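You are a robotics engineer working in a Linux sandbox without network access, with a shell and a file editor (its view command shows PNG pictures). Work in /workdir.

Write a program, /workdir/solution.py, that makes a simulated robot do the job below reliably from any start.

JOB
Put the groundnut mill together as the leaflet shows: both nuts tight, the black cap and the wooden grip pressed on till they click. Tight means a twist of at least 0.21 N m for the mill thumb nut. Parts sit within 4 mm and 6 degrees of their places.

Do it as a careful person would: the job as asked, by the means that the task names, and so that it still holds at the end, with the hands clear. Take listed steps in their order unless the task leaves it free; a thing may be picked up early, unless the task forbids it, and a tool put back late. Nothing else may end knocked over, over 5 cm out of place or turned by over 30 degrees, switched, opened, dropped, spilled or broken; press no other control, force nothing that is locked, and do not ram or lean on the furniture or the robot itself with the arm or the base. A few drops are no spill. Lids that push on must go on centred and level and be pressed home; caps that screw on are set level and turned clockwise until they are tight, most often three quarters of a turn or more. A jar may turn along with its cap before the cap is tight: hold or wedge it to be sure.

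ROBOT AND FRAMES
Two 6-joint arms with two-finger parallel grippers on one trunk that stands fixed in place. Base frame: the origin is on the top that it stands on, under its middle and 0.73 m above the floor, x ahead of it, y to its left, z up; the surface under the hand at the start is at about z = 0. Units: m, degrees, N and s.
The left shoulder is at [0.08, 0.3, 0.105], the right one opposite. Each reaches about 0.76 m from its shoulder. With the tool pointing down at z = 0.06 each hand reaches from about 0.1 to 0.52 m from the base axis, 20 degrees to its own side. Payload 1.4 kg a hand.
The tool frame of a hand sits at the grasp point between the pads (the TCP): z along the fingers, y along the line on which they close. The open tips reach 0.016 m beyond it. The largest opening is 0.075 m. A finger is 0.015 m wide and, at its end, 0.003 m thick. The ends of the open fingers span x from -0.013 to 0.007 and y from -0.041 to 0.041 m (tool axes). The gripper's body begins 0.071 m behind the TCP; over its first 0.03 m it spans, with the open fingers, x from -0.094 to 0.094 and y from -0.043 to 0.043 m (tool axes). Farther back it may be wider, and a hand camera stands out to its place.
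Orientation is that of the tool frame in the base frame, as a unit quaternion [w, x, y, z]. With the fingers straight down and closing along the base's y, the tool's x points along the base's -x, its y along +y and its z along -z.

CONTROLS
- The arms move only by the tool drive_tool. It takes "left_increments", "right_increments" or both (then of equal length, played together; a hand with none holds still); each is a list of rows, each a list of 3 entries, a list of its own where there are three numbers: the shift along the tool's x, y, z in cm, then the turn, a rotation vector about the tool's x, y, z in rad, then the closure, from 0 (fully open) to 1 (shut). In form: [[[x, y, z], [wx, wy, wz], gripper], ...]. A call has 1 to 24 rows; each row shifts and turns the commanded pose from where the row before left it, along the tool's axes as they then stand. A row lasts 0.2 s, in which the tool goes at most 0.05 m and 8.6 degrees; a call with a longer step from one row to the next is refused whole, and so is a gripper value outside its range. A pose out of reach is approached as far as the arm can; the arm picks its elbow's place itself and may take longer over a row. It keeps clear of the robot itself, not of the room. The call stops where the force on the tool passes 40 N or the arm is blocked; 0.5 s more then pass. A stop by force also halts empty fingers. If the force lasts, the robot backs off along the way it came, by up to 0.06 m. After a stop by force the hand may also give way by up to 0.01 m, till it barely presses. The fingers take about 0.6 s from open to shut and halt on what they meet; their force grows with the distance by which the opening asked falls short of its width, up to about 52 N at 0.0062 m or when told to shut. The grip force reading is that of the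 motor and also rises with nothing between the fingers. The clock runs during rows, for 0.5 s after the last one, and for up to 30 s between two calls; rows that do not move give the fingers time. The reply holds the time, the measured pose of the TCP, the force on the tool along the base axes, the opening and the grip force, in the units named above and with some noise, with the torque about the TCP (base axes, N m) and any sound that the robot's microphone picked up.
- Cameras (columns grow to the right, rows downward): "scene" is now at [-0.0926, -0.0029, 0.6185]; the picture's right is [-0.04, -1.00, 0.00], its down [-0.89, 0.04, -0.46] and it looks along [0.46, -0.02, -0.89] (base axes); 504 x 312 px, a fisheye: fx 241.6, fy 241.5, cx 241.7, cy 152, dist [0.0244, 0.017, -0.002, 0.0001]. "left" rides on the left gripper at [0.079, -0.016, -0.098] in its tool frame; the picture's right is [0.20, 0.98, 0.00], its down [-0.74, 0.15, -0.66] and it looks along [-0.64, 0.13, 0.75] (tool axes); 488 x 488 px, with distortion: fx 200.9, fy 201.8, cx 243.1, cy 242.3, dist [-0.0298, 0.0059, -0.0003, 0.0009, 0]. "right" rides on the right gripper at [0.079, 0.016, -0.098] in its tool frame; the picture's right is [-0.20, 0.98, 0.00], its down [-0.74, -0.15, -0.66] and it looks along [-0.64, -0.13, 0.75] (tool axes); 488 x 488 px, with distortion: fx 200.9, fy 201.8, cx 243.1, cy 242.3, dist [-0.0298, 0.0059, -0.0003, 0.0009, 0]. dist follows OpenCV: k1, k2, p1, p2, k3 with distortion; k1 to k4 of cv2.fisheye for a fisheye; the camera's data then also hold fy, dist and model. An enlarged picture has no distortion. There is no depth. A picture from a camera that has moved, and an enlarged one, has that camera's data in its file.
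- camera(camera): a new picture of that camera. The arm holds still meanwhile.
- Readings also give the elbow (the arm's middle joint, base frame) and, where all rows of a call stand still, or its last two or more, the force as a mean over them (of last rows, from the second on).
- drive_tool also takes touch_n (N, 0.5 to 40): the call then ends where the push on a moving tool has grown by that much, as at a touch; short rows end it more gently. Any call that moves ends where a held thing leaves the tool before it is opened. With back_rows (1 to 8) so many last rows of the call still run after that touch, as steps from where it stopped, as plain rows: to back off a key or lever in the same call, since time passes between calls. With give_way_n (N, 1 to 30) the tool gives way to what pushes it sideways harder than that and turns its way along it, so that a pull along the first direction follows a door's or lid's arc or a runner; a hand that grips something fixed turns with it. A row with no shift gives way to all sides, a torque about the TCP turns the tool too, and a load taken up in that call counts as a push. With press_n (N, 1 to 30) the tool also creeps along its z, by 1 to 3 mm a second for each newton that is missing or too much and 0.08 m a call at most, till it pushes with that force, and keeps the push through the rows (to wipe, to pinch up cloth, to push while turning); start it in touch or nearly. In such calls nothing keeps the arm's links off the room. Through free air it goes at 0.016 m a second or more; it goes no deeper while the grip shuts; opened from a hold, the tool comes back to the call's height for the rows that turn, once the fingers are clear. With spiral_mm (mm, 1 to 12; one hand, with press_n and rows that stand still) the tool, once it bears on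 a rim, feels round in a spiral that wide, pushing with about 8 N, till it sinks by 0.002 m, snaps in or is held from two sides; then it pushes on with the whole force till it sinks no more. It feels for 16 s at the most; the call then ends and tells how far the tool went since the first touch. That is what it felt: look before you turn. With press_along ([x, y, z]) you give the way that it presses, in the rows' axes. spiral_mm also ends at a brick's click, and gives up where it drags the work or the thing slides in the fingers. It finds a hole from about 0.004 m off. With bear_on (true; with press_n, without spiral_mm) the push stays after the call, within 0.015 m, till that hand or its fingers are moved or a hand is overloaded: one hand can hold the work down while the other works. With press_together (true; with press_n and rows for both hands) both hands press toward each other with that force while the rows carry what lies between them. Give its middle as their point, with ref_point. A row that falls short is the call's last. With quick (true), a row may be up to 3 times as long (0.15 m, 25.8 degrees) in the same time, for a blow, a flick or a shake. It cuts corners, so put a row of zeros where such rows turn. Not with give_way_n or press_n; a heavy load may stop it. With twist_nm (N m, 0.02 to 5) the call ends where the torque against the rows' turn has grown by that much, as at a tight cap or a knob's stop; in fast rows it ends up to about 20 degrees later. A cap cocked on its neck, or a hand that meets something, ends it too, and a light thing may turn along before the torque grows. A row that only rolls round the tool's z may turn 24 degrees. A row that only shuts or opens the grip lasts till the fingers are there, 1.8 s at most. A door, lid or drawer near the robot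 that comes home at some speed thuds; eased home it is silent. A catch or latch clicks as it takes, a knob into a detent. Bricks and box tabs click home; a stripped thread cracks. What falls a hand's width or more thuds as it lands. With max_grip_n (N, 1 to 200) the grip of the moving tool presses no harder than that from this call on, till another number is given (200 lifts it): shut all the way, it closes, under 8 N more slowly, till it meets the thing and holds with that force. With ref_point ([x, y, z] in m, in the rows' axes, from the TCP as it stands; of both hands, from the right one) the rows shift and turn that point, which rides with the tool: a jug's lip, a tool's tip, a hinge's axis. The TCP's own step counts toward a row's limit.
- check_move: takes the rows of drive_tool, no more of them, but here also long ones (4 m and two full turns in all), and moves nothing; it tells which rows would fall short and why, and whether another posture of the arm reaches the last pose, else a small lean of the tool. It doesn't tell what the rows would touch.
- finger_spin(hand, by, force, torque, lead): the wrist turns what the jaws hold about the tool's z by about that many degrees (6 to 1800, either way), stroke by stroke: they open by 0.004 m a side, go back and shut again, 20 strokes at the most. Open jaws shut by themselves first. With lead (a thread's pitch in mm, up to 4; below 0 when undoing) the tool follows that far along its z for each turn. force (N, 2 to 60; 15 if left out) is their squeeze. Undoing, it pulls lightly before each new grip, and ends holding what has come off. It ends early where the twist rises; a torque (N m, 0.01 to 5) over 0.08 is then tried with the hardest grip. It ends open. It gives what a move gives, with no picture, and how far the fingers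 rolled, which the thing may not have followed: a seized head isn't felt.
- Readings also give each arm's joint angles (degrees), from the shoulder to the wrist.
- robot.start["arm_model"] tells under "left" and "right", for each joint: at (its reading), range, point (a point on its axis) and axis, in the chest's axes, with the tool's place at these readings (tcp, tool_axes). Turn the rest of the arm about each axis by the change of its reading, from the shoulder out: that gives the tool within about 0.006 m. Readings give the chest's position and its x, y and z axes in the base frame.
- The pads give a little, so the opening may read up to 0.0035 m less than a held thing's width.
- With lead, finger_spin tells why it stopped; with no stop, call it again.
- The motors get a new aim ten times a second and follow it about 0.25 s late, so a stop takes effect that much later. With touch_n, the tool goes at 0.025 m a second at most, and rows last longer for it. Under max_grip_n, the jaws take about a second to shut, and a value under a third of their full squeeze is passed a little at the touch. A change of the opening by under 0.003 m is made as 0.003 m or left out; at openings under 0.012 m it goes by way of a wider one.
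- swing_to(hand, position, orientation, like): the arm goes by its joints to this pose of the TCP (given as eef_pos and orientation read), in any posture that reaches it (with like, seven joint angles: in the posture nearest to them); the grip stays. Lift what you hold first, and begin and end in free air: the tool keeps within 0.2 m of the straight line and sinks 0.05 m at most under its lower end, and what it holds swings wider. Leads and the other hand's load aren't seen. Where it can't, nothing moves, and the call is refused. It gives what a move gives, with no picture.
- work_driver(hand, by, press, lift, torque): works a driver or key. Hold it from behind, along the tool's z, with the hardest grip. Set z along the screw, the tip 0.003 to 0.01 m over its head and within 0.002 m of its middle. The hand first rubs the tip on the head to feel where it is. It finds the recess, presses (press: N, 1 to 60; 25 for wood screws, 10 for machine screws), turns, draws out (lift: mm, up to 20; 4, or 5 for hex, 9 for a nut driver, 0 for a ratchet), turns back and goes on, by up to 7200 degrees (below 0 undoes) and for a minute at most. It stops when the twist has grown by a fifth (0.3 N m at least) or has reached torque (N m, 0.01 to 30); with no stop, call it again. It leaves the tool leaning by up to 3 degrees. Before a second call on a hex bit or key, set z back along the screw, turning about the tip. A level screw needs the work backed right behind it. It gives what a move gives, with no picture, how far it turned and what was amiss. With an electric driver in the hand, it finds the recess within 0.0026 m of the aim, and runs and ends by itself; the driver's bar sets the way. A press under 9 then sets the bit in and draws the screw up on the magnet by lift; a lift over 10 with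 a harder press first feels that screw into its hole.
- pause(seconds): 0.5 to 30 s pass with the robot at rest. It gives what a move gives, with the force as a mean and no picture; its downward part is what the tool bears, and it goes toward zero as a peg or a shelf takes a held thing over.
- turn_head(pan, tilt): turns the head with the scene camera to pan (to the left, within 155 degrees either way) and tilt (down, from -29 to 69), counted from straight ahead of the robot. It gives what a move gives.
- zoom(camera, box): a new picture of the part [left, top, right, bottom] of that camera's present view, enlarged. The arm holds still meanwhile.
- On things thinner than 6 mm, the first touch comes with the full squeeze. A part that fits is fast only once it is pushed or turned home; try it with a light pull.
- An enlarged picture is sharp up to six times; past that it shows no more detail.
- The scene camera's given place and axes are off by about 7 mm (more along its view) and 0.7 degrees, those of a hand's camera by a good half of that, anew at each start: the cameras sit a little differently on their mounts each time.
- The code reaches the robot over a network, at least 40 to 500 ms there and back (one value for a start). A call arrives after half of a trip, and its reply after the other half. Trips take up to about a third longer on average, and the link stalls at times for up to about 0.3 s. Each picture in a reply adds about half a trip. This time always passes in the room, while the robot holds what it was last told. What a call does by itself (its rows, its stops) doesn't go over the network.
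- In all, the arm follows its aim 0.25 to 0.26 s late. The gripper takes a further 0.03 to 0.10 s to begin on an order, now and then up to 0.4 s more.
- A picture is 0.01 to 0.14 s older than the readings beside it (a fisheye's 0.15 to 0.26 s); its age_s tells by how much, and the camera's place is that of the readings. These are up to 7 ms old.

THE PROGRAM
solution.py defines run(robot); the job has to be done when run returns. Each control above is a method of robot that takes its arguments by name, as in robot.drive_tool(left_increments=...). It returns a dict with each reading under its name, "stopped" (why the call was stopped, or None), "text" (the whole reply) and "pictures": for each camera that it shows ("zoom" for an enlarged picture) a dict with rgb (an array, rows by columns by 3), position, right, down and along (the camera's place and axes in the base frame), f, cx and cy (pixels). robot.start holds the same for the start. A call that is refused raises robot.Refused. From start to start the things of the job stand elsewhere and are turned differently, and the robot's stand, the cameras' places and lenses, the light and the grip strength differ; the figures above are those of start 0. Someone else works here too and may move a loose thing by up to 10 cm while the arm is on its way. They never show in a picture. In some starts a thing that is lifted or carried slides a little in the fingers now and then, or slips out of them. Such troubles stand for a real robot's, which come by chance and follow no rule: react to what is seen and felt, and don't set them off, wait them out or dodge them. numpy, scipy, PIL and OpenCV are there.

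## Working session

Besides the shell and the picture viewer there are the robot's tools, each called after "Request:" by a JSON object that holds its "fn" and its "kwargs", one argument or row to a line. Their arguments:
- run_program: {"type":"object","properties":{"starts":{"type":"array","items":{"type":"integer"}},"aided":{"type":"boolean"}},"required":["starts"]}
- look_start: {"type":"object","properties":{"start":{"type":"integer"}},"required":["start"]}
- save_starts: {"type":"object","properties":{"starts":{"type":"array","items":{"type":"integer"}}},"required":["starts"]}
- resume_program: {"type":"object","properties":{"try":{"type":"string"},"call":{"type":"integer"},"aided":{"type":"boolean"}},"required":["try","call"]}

Start 0 reads:
time_s: 0.0
left_eef_pos: [0.3997, 0.2967, 0.1317]
left_orientation: [0.004, -0.004, 1.0, -0.004]
left_wrist_force: [-1.0, -1.1, -0.9]
left_wrist_torque: [-0.02, -0.01, -0.01]
left_opening: 0.075
left_grip_force: 0.1
left_joint angles: [0.2, 24.9, 0.0, 72.6, 82.1, 89.5, 0.8]
left_elbow: [0.1911, 0.299, 0.3451]
right_eef_pos: [0.3997, -0.297, 0.1308]
right_orientation: [0.004, 0.004, 1.0, 0.003]
right_wrist_force: [-0.4, 0.4, 0.2]
right_wrist_torque: [0.01, -0.01, -0.02]
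right_opening: 0.075
right_grip_force: 0.1
right_joint angles: [0.2, 24.8, 0.0, 72.9, 81.9, 89.6, 0.7]
right_elbow: [0.1909, -0.2989, 0.3449]
chest position: [0.0001, -0.0001, 0.1049]
chest axes: [[1.0, 0.0, 0.0], [0.0, 1.0, 0.0], [0.0, 0.0, 1.0]]
head pan, tilt: [-2.5, 62.5]
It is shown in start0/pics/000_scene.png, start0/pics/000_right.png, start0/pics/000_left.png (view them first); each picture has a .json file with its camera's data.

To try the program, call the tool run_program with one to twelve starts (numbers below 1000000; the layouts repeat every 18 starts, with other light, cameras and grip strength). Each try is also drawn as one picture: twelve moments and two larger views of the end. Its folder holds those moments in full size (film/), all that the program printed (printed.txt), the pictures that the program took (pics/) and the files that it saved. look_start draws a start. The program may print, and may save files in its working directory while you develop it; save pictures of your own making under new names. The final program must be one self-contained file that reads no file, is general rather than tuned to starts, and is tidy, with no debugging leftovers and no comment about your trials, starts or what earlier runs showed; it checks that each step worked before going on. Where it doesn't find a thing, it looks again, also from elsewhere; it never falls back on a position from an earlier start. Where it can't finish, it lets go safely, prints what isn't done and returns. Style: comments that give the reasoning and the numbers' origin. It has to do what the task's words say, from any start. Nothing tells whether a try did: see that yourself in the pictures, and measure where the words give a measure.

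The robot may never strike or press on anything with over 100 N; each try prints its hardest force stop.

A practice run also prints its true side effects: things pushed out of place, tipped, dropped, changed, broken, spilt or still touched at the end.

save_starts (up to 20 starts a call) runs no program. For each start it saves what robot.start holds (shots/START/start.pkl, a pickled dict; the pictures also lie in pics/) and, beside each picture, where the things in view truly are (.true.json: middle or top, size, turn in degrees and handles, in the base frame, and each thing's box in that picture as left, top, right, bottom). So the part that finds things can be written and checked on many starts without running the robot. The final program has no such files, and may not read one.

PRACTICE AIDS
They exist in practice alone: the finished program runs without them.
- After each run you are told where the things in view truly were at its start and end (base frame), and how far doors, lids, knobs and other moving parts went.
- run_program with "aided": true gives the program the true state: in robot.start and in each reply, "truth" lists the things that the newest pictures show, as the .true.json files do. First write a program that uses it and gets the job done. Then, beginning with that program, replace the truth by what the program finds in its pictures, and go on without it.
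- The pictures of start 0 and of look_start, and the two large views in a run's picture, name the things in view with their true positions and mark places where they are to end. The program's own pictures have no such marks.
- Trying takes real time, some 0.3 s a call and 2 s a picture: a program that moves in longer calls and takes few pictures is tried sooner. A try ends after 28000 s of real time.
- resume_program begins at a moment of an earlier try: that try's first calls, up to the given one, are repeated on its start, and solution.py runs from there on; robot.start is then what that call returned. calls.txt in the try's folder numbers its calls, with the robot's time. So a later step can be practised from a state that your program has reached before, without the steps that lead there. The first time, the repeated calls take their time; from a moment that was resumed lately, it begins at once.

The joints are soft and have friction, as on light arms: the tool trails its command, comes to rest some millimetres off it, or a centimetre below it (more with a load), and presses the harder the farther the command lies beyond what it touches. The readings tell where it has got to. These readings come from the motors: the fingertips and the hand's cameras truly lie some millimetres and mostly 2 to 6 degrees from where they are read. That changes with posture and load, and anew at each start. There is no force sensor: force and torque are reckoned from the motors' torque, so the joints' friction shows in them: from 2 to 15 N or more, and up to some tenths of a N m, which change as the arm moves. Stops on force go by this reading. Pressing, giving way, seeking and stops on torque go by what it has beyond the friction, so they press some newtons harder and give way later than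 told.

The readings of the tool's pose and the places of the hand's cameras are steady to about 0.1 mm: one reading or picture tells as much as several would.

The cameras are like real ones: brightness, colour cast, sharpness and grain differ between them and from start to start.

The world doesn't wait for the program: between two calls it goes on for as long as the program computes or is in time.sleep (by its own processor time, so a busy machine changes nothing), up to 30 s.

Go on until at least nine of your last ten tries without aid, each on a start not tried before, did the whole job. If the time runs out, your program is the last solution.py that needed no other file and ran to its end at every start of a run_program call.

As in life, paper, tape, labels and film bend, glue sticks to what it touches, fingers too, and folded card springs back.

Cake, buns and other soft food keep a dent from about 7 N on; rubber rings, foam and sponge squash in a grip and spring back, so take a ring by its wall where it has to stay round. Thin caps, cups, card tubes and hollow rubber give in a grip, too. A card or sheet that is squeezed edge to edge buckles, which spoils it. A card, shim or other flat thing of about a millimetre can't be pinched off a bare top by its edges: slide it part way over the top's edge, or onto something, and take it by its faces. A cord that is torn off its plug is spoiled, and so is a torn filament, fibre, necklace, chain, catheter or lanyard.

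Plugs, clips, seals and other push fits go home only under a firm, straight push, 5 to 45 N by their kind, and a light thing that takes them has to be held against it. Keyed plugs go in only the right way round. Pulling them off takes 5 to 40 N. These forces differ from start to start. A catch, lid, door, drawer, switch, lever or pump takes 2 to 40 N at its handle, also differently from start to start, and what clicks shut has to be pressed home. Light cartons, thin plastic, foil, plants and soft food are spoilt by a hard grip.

```bash
cd /workdir; ls -laR . | head -50; cat start0/pics/*.json; nproc; free -g; python3 -c "import numpy, scipy, cv2, sys; print(sys.version, numpy.__version__, scipy.__version__, cv2.__version__)"
```

```text
.:
total 16
drwxr-xr-x  4 agent agent 4096 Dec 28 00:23 .
drwxr-xr-x 22 root  root  4096 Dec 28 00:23 ..
drwxr-xr-x  2 agent agent 4096 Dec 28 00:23 pics
drwxr-xr-x  3 agent agent 4096 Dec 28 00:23 start0

./pics:
total 8
drwxr-xr-x 2 agent agent 4096 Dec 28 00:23 .
drwxr-xr-x 4 agent agent 4096 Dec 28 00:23 ..

./start0:
total 12
drwxr-xr-x 3 agent agent 4096 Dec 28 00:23 .
drwxr-xr-x 4 agent agent 4096 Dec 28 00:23 ..
drwxr-xr-x 2 agent agent 4096 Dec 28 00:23 pics

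./start0/pics:
total 896
drwxr-xr-x 2 agent agent   4096 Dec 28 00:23 .
drwxr-xr-x 3 agent agent   4096 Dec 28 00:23 ..
-rw-r--r-- 1 agent agent    278 Jan  1  1970 000_left.json
-rw-r--r-- 1 agent agent 296122 Jan  1  1970 000_left.png
-rw-r--r-- 1 agent agent    279 Jan  1  1970 000_right.json
-rw-r--r-- 1 agent agent 359111 Jan  1  1970 000_right.png
-rw-r--r-- 1 agent agent    273 Jan  1  1970 000_scene.json
-rw-r--r-- 1 agent agent 234528 Jan  1  1970 000_scene.png
{"position": [0.3211, 0.2811, 0.2283], "right": [-0.2119, 0.9772, -0.0103], "down": [0.7317, 0.1656, 0.6611], "along": [0.6478, 0.1326, -0.7502], "f": 200.9, "cx": 243.1, "cy": 242.3, "fy": 201.8, "dist": [-0.0298, 0.0059, -0.0003, 0.0009, 0], "model": "radial", "age_s": 0.104}{"position": [0.3202, -0.2803, 0.2286], "right": [0.2118, 0.9773, 0.0097], "down": [0.7313, -0.1651, 0.6618], "along": [0.6484, -0.1331, -0.7496], "f": 200.9, "cx": 243.1, "cy": 242.3, "fy": 201.8, "dist": [-0.0298, 0.0059, -0.0003, 0.0009, 0], "model": "radial", "age_s": 0.116}{"position": [-0.0926, -0.0029, 0.6185], "right": [-0.0439, -0.999, 0.0], "down": [-0.8858, 0.039, -0.4623], "along": [0.4619, -0.0203, -0.8867], "f": 241.6, "cx": 241.7, "cy": 152.0, "fy": 241.5, "dist": [0.0244, 0.017, -0.002, 0.0001], "model": "fisheye", "age_s": 0.223}2
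               total        used        free      shared  buff/cache   available
Mem:               3           0           3           0           0           3
Swap:              0           0           0
3.13.15 (main, Aug  5 2026, 12:25:43) [GCC 15.3.0] 2.3.5 1.16.1 4.12.0
```

View /workdir/start0/pics/000_scene.png

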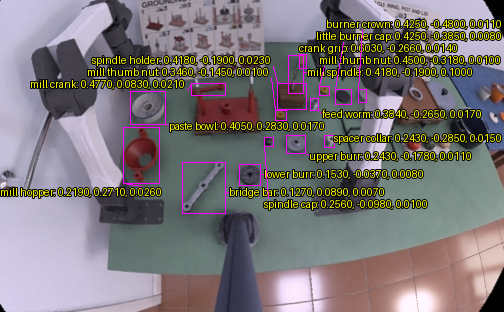

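View /workdir/start0/pics/000_right.png

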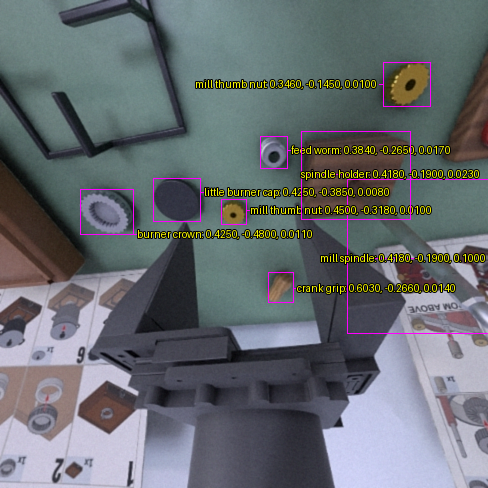

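View /workdir/start0/pics/000_left.png

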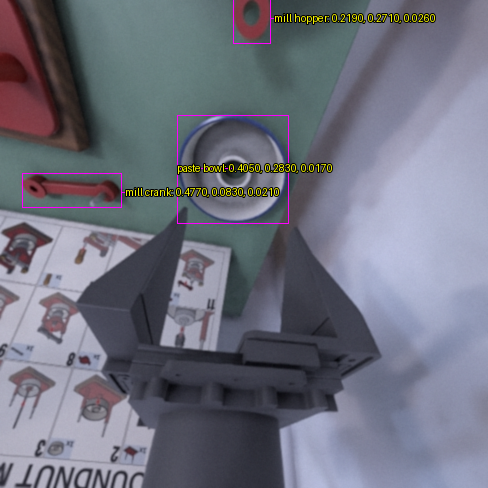

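Request:
{"fn": "save_starts", "kwargs": {
  "starts": [0,1,2,3,4,5,6,7,8,9,10,11,12,13,14,15,16,17]
}}

```text
shots/0: start.pkl, pics/000_scene.true.json, pics/000_right.true.json, pics/000_left.true.json
shots/1: start.pkl, pics/000_scene.true.json, pics/000_right.true.json, pics/000_left.true.json
shots/2: start.pkl, pics/000_scene.true.json, pics/000_right.true.json, pics/000_left.true.json
shots/3: start.pkl, pics/000_scene.true.json, pics/000_right.true.json, pics/000_left.true.json
shots/4: start.pkl, pics/000_scene.true.json, pics/000_right.true.json, pics/000_left.true.json
start 5: the simulator could not run this start; take another
shots/6: start.pkl, pics/000_scene.true.json, pics/000_right.true.json, pics/000_left.true.json
shots/7: start.pkl, pics/000_scene.true.json, pics/000_right.true.json, pics/000_left.true.json
shots/8: start.pkl, pics/000_scene.true.json, pics/000_right.true.json, pics/000_left.true.json
shots/9: start.pkl, pics/000_scene.true.json, pics/000_right.true.json, pics/000_left.true.json
shots/10: start.pkl, pics/000_scene.true.json, pics/000_right.true.json, pics/000_left.true.json
shots/11: start.pkl, pics/000_scene.true.json, pics/000_right.true.json, pics/000_left.true.json
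shots/12: start.pkl, pics/000_scene.true.json, pics/000_right.true.json, pics/000_left.true.json
shots/13: start.pkl, pics/000_scene.true.json, pics/000_right.true.json, pics/000_left.true.json
shots/14: start.pkl, pics/000_scene.true.json, pics/000_right.true.json, pics/000_left.true.json
shots/15: start.pkl, pics/000_scene.true.json, pics/000_right.true.json, pics/000_left.true.json
shots/16: start.pkl, pics/000_scene.true.json, pics/000_right.true.json, pics/000_left.true.json
shots/17: start.pkl, pics/000_scene.true.json, pics/000_right.true.json, pics/000_left.true.json
```

Request:
{"fn": "look_start", "kwargs": {
  "start": 0
}}

```text
time_s: 0.0
left_eef_pos: [0.3997, 0.2967, 0.1317]
left_orientation: [0.004, -0.004, 1.0, -0.004]
left_wrist_force: [-1.0, -1.1, -0.9]
left_wrist_torque: [-0.02, -0.01, -0.01]
left_opening: 0.075
left_grip_force: 0.1
left_joint angles: [0.2, 24.9, 0.0, 72.6, 82.1, 89.5, 0.8]
left_elbow: [0.1911, 0.299, 0.3451]
right_eef_pos: [0.3997, -0.297, 0.1308]
right_orientation: [0.004, 0.004, 1.0, 0.003]
right_wrist_force: [-0.4, 0.4, 0.2]
right_wrist_torque: [0.01, -0.01, -0.02]
right_opening: 0.075
right_grip_force: 0.1
right_joint angles: [0.2, 24.8, 0.0, 72.9, 81.9, 89.6, 0.7]
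right_elbow: [0.1909, -0.2989, 0.3449]
chest position: [0.0001, -0.0001, 0.1049]
chest axes: [[1.0, 0.0, 0.0], [0.0, 1.0, 0.0], [0.0, 0.0, 1.0]]
head pan, tilt: [-2.5, 62.5]
pictures: runs/002_start0/pics/000_scene.png, runs/002_start0/pics/000_right.png, runs/002_start0/pics/000_left.png
```

```bash
cd /workdir; ls -R runs shots/0; cat shots/0/pics/000_scene.true.json; echo; python3 -c "
import pickle
d=pickle.load(open('shots/0/start.pkl','rb'))
for k,v in d.items():
    if k=='pictures':
        for c,p in v.items(): print(c,{a:(b if a!='rgb' else b.shape) for a,b in p.items()})
    else: print(k,':',v)
"
```

```text
runs:
002_start0

runs/002_start0:
pics

runs/002_start0/pics:
000_left.json
000_left.png
000_right.json
000_right.png
000_scene.json
000_scene.png

shots/0:
pics
start.pkl

shots/0/pics:
000_left.json
000_left.png
000_left.true.json
000_right.json
000_right.png
000_right.true.json
000_scene.json
000_scene.png
000_scene.true.json
{"time_s": 0.0, "things": [{"name": "paste bowl", "centre": [0.405, 0.283, 0.017], "size": [0.112, 0.109, 0.034], "yaw": -98.0, "tilt": 0, "foot_top_z": [0.0, 0.034], "box": [130, 91, 165, 124]}, {"name": "mill spindle", "centre": [0.418, -0.19, 0.1], "size": [0.01, 0.01, 0.187], "yaw": -92.0, "tilt": 0, "foot_top_z": [0.006, 0.193], "box": [288, 55, 303, 93]}, {"name": "lower burr", "centre": [0.153, -0.037, 0.008], "size": [0.056, 0.056, 0.015], "yaw": 146.0, "tilt": 0, "foot_top_z": [0.0, 0.015], "box": [239, 164, 260, 185]}, {"name": "upper burr", "centre": [0.243, -0.178, 0.011], "size": [0.056, 0.056, 0.021], "yaw": -37.0, "tilt": 0, "foot_top_z": [0.0, 0.021], "box": [286, 135, 305, 153]}, {"name": "feed worm", "centre": [0.384, -0.265, 0.017], "size": [0.025, 0.025, 0.034], "yaw": 147.0, "tilt": 0, "foot_top_z": [0.0, 0.034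], "box": [310, 98, 318, 110]}, {"name": "mill hopper", "centre": [0.219, 0.271, 0.026], "size": [0.166, 0.106, 0.052], "yaw": -176.0, "tilt": 0, "foot_top_z": [0.0, 0.052], "box": [123, 127, 159, 183]}, {"name": "bridge bar", "centre": [0.127, 0.089, 0.007], "size": [0.168, 0.024, 0.014], "yaw": 143.0, "tilt": 0, "foot_top_z": [0.0, 0.014], "box": [182, 162, 225, 213]}, {"name": "spacer collar", "centre": [0.243, -0.285, 0.015], "size": [0.022, 0.022, 0.03], "yaw": 36.0, "tilt": 0, "foot_top_z": [0.0, 0.03], "box": [324, 135, 334, 147]}, {"name": "mill crank", "centre": [0.477, 0.083, 0.021], "size": [0.118, 0.024, 0.041], "yaw": 99.0, "tilt": 0, "foot_top_z": [0.0, 0.041], "box": [191, 83, 225, 95]}, {"name": "mill thumb nut", "centre": [0.346, -0.145, 0.01], "size": [0.03, 0.03, 0.019], "yaw": -18.0, "tilt": 0, "foot_top_z": [0.0, 0.019], "box": [275, 110, 286, 120]}, {"name": "mill thumb nut", "centre": [0.45, -0.318, 0.01], "size": [0.03, 0.03, 0.019], "yaw": 32.0, "tilt": 0, "foot_top_z": [0.0, 0.019], "box": [319, 86, 329, 95]}, {"name": "spindle cap", "centre": [0.256, -0.098, 0.01], "size": [0.022, 0.022, 0.02], "yaw": -14.0, "tilt": 0, "foot_top_z": [0.0, 0.02], "box": [264, 137, 273, 146]}, {"name": "crank grip", "centre": [0.603, -0.266, 0.014], "size": [0.029, 0.029, 0.056], "yaw": -25.0, "tilt": 87, "foot_top_z": [-0.002, 0.029], "box": [299, 54, 306, 68]}, {"name": "little burner cap", "centre": [0.425, -0.385, 0.008], "size": [0.056, 0.056, 0.015], "yaw": -90.0, "tilt": 0, "foot_top_z": [0.0, 0.015], "box": [335, 89, 351, 104]}, {"name": "spindle holder", "centre": [0.418, -0.19, 0.023], "size": [0.08, 0.07, 0.045], "yaw": -92.0, "tilt": 0, "foot_top_z": [0.0, 0.045], "box": [277, 83, 306, 109]}, {"name": "burner crown", "centre": [0.425, -0.48, 0.011], "size":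 [0.058, 0.058, 0.021], "yaw": -90.0, "tilt": 0, "foot_top_z": [0.0, 0.021], "box": [358, 89, 366, 102]}]}
stopped : None
text : time_s: 0.0
left_eef_pos: [0.3997, 0.2967, 0.1317]
left_orientation: [0.004, -0.004, 1.0, -0.004]
left_wrist_force: [-1.0, -1.1, -0.9]
left_wrist_torque: [-0.02, -0.01, -0.01]
left_opening: 0.075
left_grip_force: 0.1
left_joint angles: [0.2, 24.9, 0.0, 72.6, 82.1, 89.5, 0.8]
left_elbow: [0.1911, 0.299, 0.3451]
right_eef_pos: [0.3997, -0.297, 0.1308]
right_orientation: [0.004, 0.004, 1.0, 0.003]
right_wrist_force: [-0.4, 0.4, 0.2]
right_wrist_torque: [0.01, -0.01, -0.02]
right_opening: 0.075
right_grip_force: 0.1
right_joint angles: [0.2, 24.8, 0.0, 72.9, 81.9, 89.6, 0.7]
right_elbow: [0.1909, -0.2989, 0.3449]
chest position: [0.0001, -0.0001, 0.1049]
chest axes: [[1.0, 0.0, 0.0], [0.0, 1.0, 0.0], [0.0, 0.0, 1.0]]
head pan, tilt: [-2.5, 62.5]
time_s : 0.0
left_eef_pos : [0.3997, 0.2967, 0.1317]
left_orientation : [0.004, -0.004, 1.0, -0.004]
left_wrist_force : [-1.0, -1.1, -0.9]
left_wrist_torque : [-0.02, -0.01, -0.01]
left_opening : 0.075
left_grip_force : 0.1
left_joint angles : [0.2, 24.9, 0.0, 72.6, 82.1, 89.5, 0.8]
left_elbow : [0.1911, 0.299, 0.3451]
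right_eef_pos : [0.3997, -0.297, 0.1308]
right_orientation : [0.004, 0.004, 1.0, 0.003]
right_wrist_force : [-0.4, 0.4, 0.2]
right_wrist_torque : [0.01, -0.01, -0.02]
right_opening : 0.075
right_grip_force : 0.1
right_joint angles : [0.2, 24.8, 0.0, 72.9, 81.9, 89.6, 0.7]
right_elbow : [0.1909, -0.2989, 0.3449]
chest position : [0.0001, -0.0001, 0.1049]
chest axes : [[1.0, 0.0, 0.0], [0.0, 1.0, 0.0], [0.0, 0.0, 1.0]]
head pan, tilt : [-2.5, 62.5]
scene {'position': array([-0.0926, -0.0029,  0.6185]), 'right': array([-0.0439, -0.999 ,  0.    ]), 'down': array([-0.8858,  0.039 , -0.4623]), 'along': array([ 0.4619, -0.0203, -0.8867]), 'f': 241.6, 'cx': 241.7, 'cy': 152.0, 'fy': 241.5, 'dist': array([ 0.0244,  0.017 , -0.002 ,  0.0001]), 'model': 'fisheye', 'age_s': 0.223, 'rgb': (312, 504, 3)}
right {'position': array([ 0.3202, -0.2803,  0.2286]), 'right': array([0.2118, 0.9773, 0.0097]), 'down': array([ 0.7313, -0.1651,  0.6618]), 'along': array([ 0.6484, -0.1331, -0.7496]), 'f': 200.9, 'cx': 243.1, 'cy': 242.3, 'fy': 201.8, 'dist': array([-0.0298,  0.0059, -0.0003,  0.0009,  0.    ]), 'model': 'radial', 'age_s': 0.116, 'rgb': (488, 488, 3)}
left {'position': array([0.3211, 0.2811, 0.2283]), 'right': array([-0.2119,  0.9772, -0.0103]), 'down': array([0.7317, 0.1656, 0.6611]), 'along': array([ 0.6478,  0.1326, -0.7502]), 'f': 200.9, 'cx': 243.1, 'cy': 242.3, 'fy': 201.8, 'dist': array([-0.0298,  0.0059, -0.0003,  0.0009,  0.    ]), 'model': 'radial', 'age_s': 0.104, 'rgb': (488, 488, 3)}
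arm_model : {'left': {'at': [0.22, 24.86, 0.0, 72.61, 82.08, 89.46, 0.75], 'range': [[-148.0, 173.0], [-88.0, 118.0], [0.0, 0.0], [2.0, 175.0], [-88.0, 88.0], [2.0, 178.0], [-118.0, 118.0]], 'point': [[0.06, 0.3, -0.0409], [0.08, 0.2999, 0.0], [0.08, 0.2999, 0.0], [0.191, 0.2995, 0.2396], [0.4417, 0.2985, 0.2672], [0.4818, 0.2984, 0.1935], [0.4426, 0.2982, 0.1579]], 'axis': [[0.0, 0.0, -1.0], [0.0038, 1.0, 0.0], [0.0, 0.0, 0.0], [0.0038, 1.0, 0.0], [0.0038, 1.0, 0.0], [1.0, -0.0038, 0.0078], [-0.0078, 0.0094, 0.9999]], 'slides': [False, False, False, False, False, False, False], 'tcp': [0.3996, 0.2966, 0.0266], 'tool_axes': [[-0.9999, -0.0093, -0.0077], [-0.0093, 0.9999, -0.0095], [0.0078, -0.0094, -0.9999]]}, 'right': {'at': [0.21, 24.81, 0.0, 72.86, 81.86, 89.59, 0.74], 'range': [[-148.0, 173.0], [-88.0, 118.0], [0.0, 0.0], [2.0, 175.0], [-88.0, 88.0], [2.0, 178.0], [-118.0, 118.0]], 'point': [[0.06, -0.3, -0.0409], [0.08, -0.2999, 0.0], [0.08, -0.2999, 0.0], [0.1908, -0.2995, 0.2397], [0.4416, -0.2986, 0.2665], [0.4817, -0.2984, 0.1928], [0.4425, -0.2983, 0.1572]], 'axis': [[0.0, 0.0, 1.0], [-0.0037, 1.0, 0.0], [0.0, 0.0, 0.0], [-0.0037, 1.0, 0.0], [-0.0037, 1.0, 0.0], [-1.0, -0.0037, -0.0083], [0.0083, 0.0072, -0.9999]], 'slides': [False, False, False, False, False, False, False], 'tcp': [0.3996, -0.297, 0.0258], 'tool_axes': [[-0.9999, 0.0092, -0.0082], [0.0091, 0.9999, 0.0073], [0.0083, 0.0072, -0.9999]]}}
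```

```bash
cd /workdir; cat > solution.py <<'EOF'
import numpy as np
def run(robot):
    r=robot.turn_head(pan=0,tilt=40)
    print(r['text'])
    r=robot.camera(camera='scene')
    print(r['text'])
    p=r['pictures']['scene']
    def proj(P):
        import cv2
        d=np.array(P)-p['position']; c=np.array([d@p['right'],d@p['down'],d@p['along']])
        K=np.array([[p['f'],0,p['cx']],[0,p['fy'],p['cy']],[0,0,1]])
        return cv2.fisheye.projectPoints(c.reshape(1,1,3),np.zeros(3),np.zeros(3),K,np.array(p['dist']))[0].ravel()
    u,v=proj([0.65,0.08,0.12]); print(u,v)
    r=robot.zoom(camera='scene',box=[int(u-70),int(v-60),int(u+70),int(v+50)])
    print(r['text']); print({k:v for k,v in r['pictures']['zoom'].items() if k!='rgb'}, r['pictures']['zoom']['rgb'].shape)
    for dx in (-35,35):
        for dy in (-30,20):
            robot.zoom(camera='scene',box=[int(u+dx-40),int(v+dy-30),int(u+dx+40),int(v+dy+30)])
    r=robot.turn_head(pan=0,tilt=62)
    r=robot.camera(camera='scene')
    for b in ([180,70,280,140],[260,40,360,130],[110,80,200,190],[170,140,280,220],[250,110,350,170]):
        robot.zoom(camera='scene',box=b)
EOF
python3 - <<'EOF'
import cv2,numpy as np,glob
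ims=[]
for i in range(18):
    f=f'/workdir/shots/{i}/pics/000_scene.png'
    im=cv2.imread(f)
    if im is None: im=np.zeros((312,504,3),np.uint8)
    cv2.putText(im,str(i),(5,25),0,1,(0,255,255),2)
    ims.append(im)
for k in range(2):
    s=ims[k*9:k*9+9]
    cv2.imwrite(f'/workdir/pics/all{k}.png',np.vstack([np.hstack(s[r*3:r*3+3]) for r in range(3)]))
EOF
```

```text
[ WARN:0@0.039] global loadsave.cpp:275 findDecoder imread_('/workdir/shots/5/pics/000_scene.png'): can't open/read file: check file path/integrity
```

Request:
{"fn": "run_program", "kwargs": {
  "starts": [0]
}}

```text
start 0: the program ran to its end; ended at 4 s after 14 calls; force stops 0; side effects: none; picture: runs/003_start0/film.png
truly, at the start (base frame, m): paste bowl middle [0.405, 0.283, 0.017], turned -98.0 degrees; mill spindle middle [0.418, -0.19, 0.1], turned -92.0 degrees; lower burr middle [0.153, -0.037, 0.008], turned 146.0 degrees; upper burr middle [0.243, -0.178, 0.011], turned -37.0 degrees; feed worm middle [0.384, -0.265, 0.017], turned 147.0 degrees; mill hopper middle [0.219, 0.271, 0.026], turned -176.0 degrees; bridge bar middle [0.127, 0.089, 0.007], turned 143.0 degrees; spacer collar middle [0.243, -0.285, 0.015], turned 36.0 degrees; mill crank middle [0.477, 0.083, 0.021], turned 99.0 degrees; mill thumb nut middle [0.346, -0.145, 0.01], turned -18.0 degrees; mill thumb nut middle [0.45, -0.318, 0.01], turned 32.0 degrees; spindle cap middle [0.256, -0.098, 0.01], turned -14.0 degrees; crank grip middle [0.603, -0.266, 0.014], turned -25.0 degrees; little burner cap middle [0.425, -0.385, 0.008], turned -90.0 degrees; spindle holder middle [0.418, -0.19, 0.023], turned -92.0 degrees; burner crown middle [0.425, -0.48, 0.011], turned -90.0 degrees
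truly, at the end (base frame, m): paste bowl middle [0.405, 0.283, 0.017], turned -98.0 degrees; mill spindle middle [0.418, -0.19, 0.1], turned -92.0 degrees; lower burr middle [0.153, -0.037, 0.008], turned 146.0 degrees; upper burr middle [0.243, -0.178, 0.011], turned -37.0 degrees; feed worm middle [0.384, -0.265, 0.017], turned 147.0 degrees; mill hopper middle [0.219, 0.271, 0.026], turned -176.0 degrees; bridge bar middle [0.127, 0.089, 0.007], turned 143.0 degrees; spacer collar middle [0.243, -0.285, 0.015], turned 36.0 degrees; mill crank middle [0.477, 0.083, 0.021], turned 99.0 degrees; mill thumb nut middle [0.346, -0.145, 0.01], turned -18.0 degrees; mill thumb nut middle [0.45, -0.318, 0.01], turned 32.0 degrees; spindle cap middle [0.256, -0.098, 0.01], turned -14.0 degrees; crank grip middle [0.603, -0.266, 0.014], turned -25.0 degrees; little burner cap middle [0.425, -0.385, 0.008], turned -90.0 degrees; spindle holder middle [0.418, -0.19, 0.023], turned -92.0 degrees; burner crown middle [0.425, -0.48, 0.011], turned -90.0 degrees
time_s: 1.3
left_eef_pos: [0.3997, 0.2966, 0.1317]
left_orientation: [0.004, -0.004, 1.0, -0.005]
left_wrist_force: [0.0, -0.2, 0.6]
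left_wrist_torque: [-0.04, 0.01, -0.01]
left_opening: 0.075
left_grip_force: 0.1
left_joint angles: [0.2, 24.9, 0.0, 72.6, 82.1, 89.4, 0.8]
left_elbow: [0.1911, 0.299, 0.3451]
right_eef_pos: [0.3997, -0.2969, 0.1308]
right_orientation: [0.004, 0.004, 1.0, 0.003]
right_wrist_force: [-0.3, 0.6, -0.2]
right_wrist_torque: [0.01, 0.01, -0.01]
right_opening: 0.075
right_grip_force: 0.0
right_joint angles: [0.2, 24.8, 0.0, 72.9, 81.8, 89.6, 0.7]
right_elbow: [0.1909, -0.2989, 0.3449]
chest position: [0.0001, -0.0001, 0.1049]
chest axes: [[1.0, 0.0, 0.0], [0.0, 1.0, 0.0], [0.0, 0.0, 1.0]]
head pan, tilt: [0.0, 40.0]
taken
220.23809792869707 136.7021611614283
3.37 times; it has an f, cx and cy of its own
{'position': array([-6.88e-02,  1.00e-04,  6.50e-01]), 'right': array([ 6.e-04, -1.e+00,  0.e+00]), 'down': array([-6.432e-01, -4.000e-04, -7.657e-01]), 'along': array([ 7.657e-01,  5.000e-04, -6.432e-01]), 'f': 814.0, 'cx': 333.8, 'cy': 329.9, 'age_s': 0.24} (504, 504, 3)
```

```bash
cd /workdir; ls -R runs/003_start0; cat runs/003_start0/calls.txt
```

```text
runs/003_start0:
calls.txt
film
film.png
pics
printed.txt
solution.py

runs/003_start0/film:
00_0s.png
01_0s.png
02_1s.png
03_1s.png
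04_1s.png
05_1s.png
06_3s.png
07_3s.png
08_3s.png
09_3s.png
10_4s.png
11_4s.png

runs/003_start0/pics:
000_left.json
000_left.png
000_right.json
000_right.png
000_scene.json
000_scene.png
002_scene.json
002_scene.png
003_zoom.json
003_zoom.png
004_zoom.json
004_zoom.png
005_zoom.json
005_zoom.png
006_zoom.json
006_zoom.png
007_zoom.json
007_zoom.png
009_scene.json
009_scene.png
010_zoom.json
010_zoom.png
011_zoom.json
011_zoom.png
012_zoom.json
012_zoom.png
013_zoom.json
013_zoom.png
014_zoom.json
014_zoom.png
1 1.3 s turn_head
2 1.4 s camera
3 1.5 s zoom
4 1.6 s zoom
5 1.7 s zoom
6 1.8 s zoom
7 1.9 s zoom
8 3.3 s turn_head
9 3.3 s camera
10 3.4 s zoom
11 3.5 s zoom
12 3.6 s zoom
13 3.7 s zoom
14 3.8 s zoom
```

View /workdir/runs/003_start0/film.png

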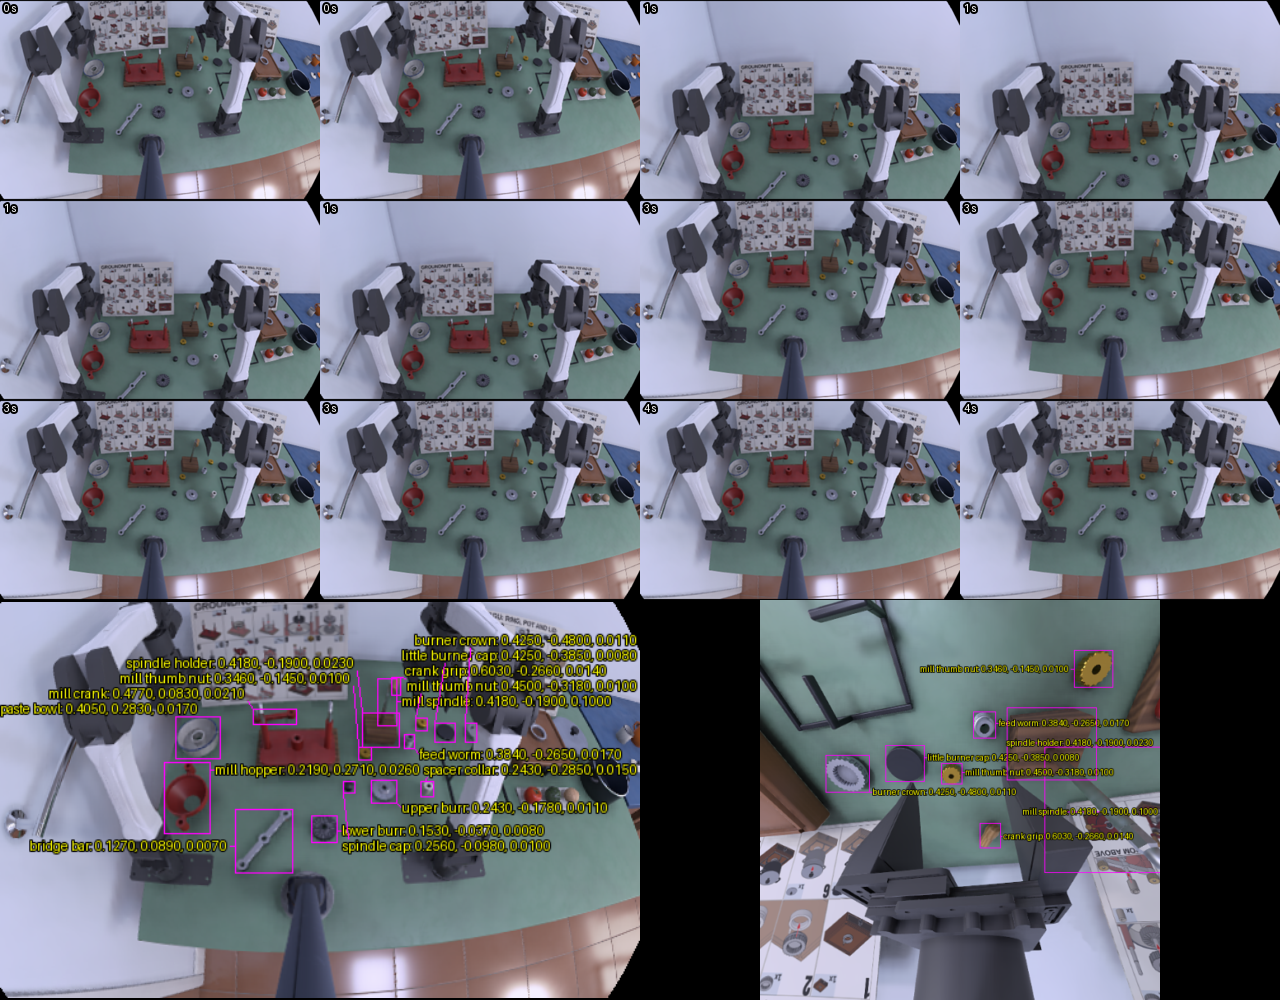

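View /workdir/pics/all0.png

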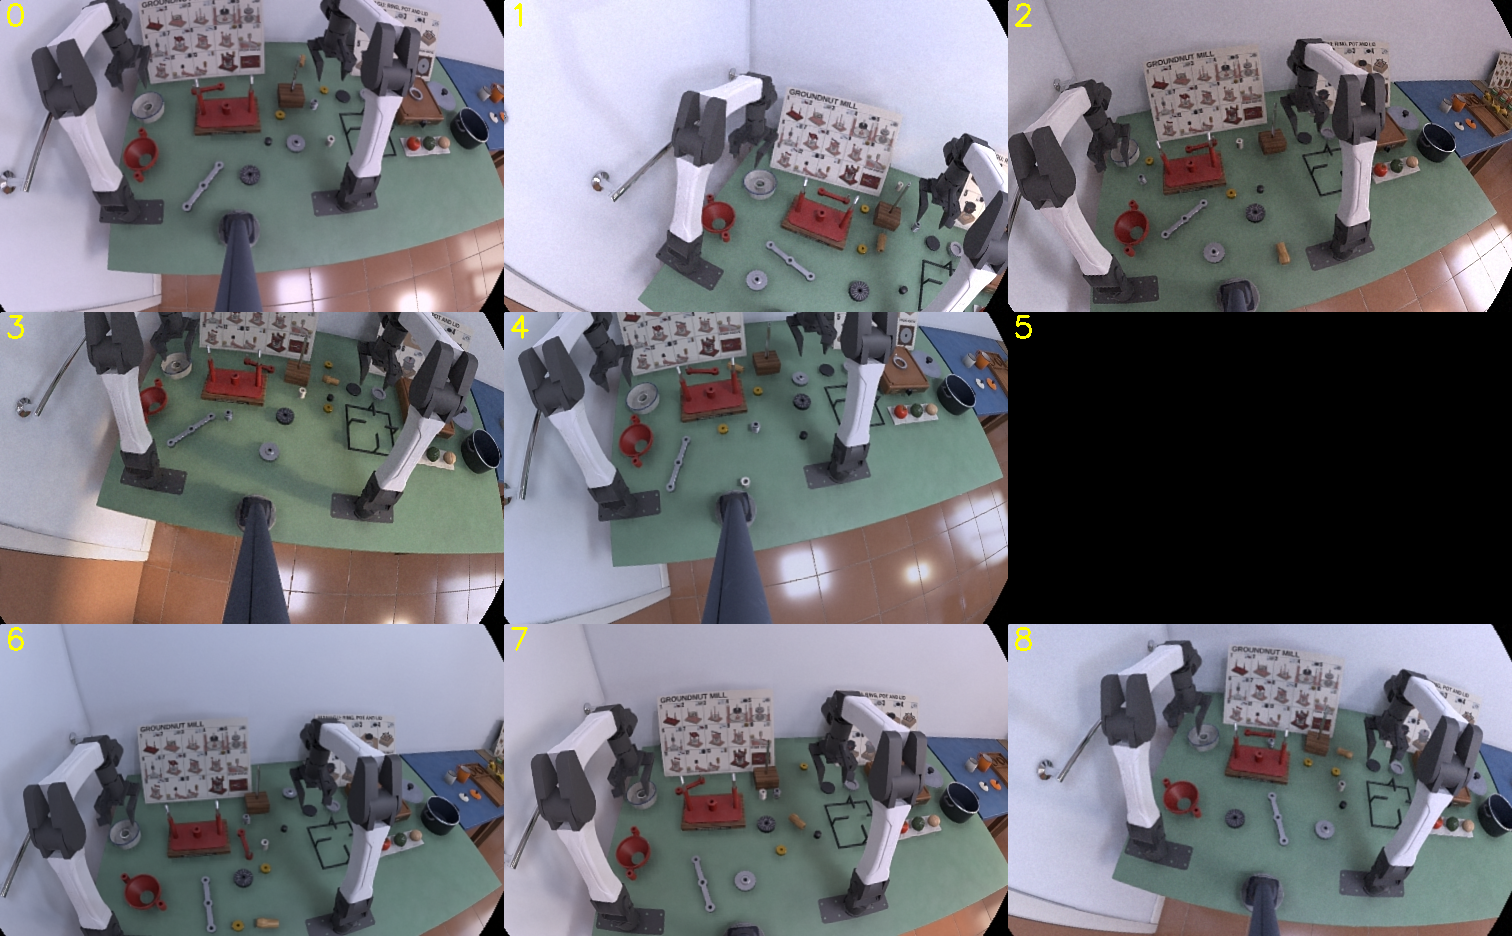

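View /workdir/pics/all1.png

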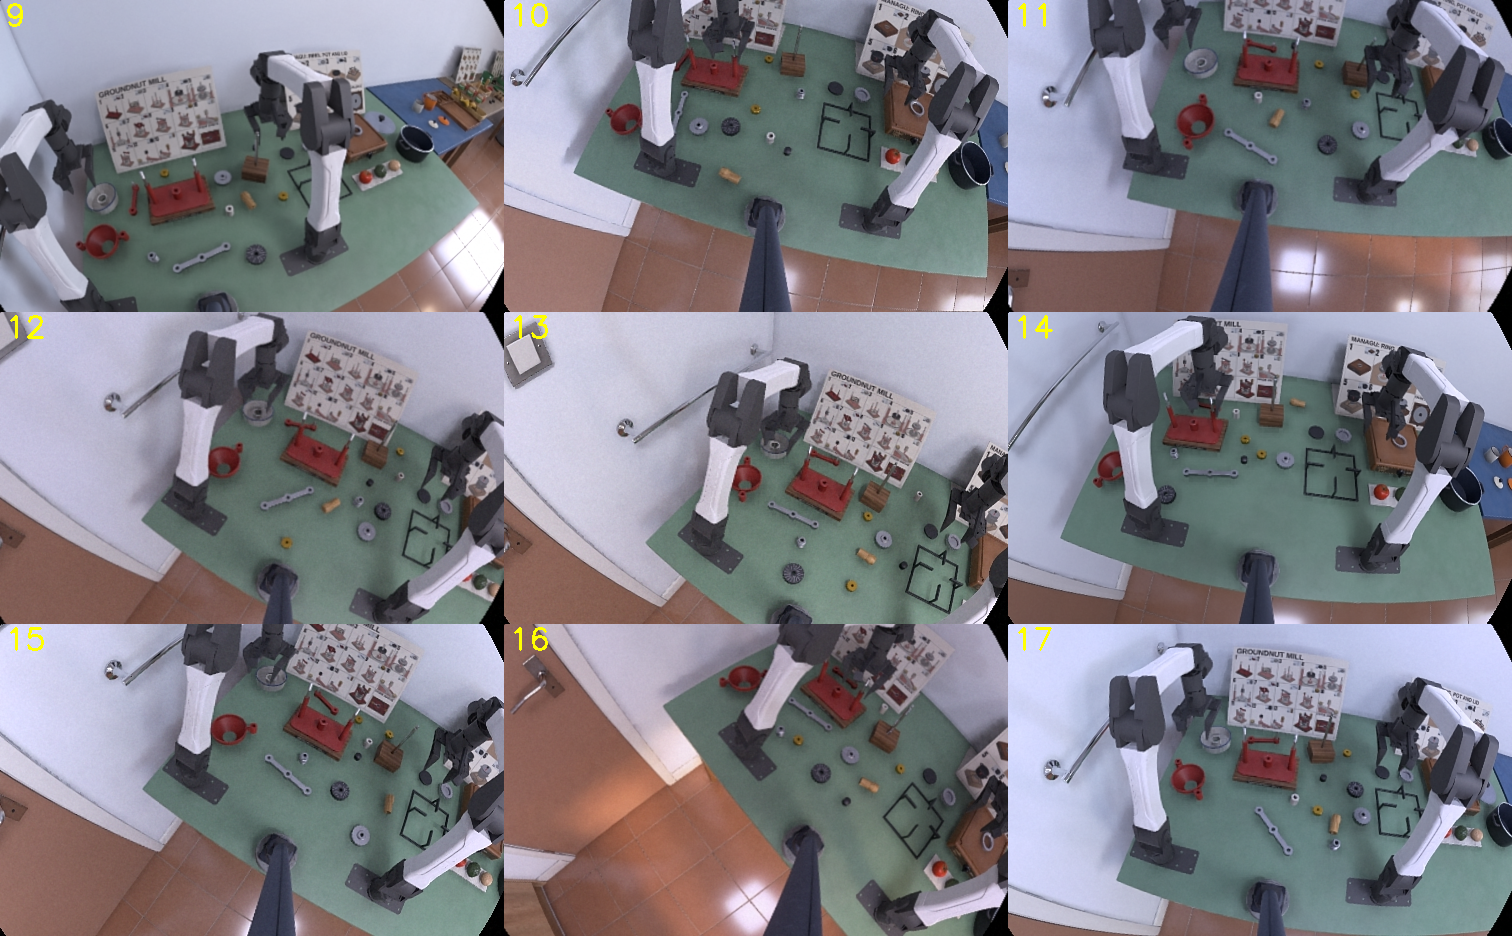

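```bash
cd /workdir/runs/003_start0/pics; python3 - <<'EOF'
import cv2,numpy as np
r=lambda n:cv2.imread(f'{n:03d}_zoom.png')
for n in range(3,8): print(r(n).shape)
f=lambda n:cv2.resize(r(n),(756,756),interpolation=cv2.INTER_CUBIC)
cv2.imwrite('/workdir/pics/leaf.png',np.vstack([np.hstack([f(4),f(6)]),np.hstack([f(5),f(7)])]))
g=lambda n:cv2.resize(r(n),(504,504))
cv2.imwrite('/workdir/pics/parts.png',np.vstack([np.hstack([g(3),g(10),g(11)]),np.hstack([g(12),g(13),g(14)])]))
EOF
```

```text
(504, 504, 3)
(504, 504, 3)
(504, 504, 3)
(504, 504, 3)
(504, 504, 3)
```

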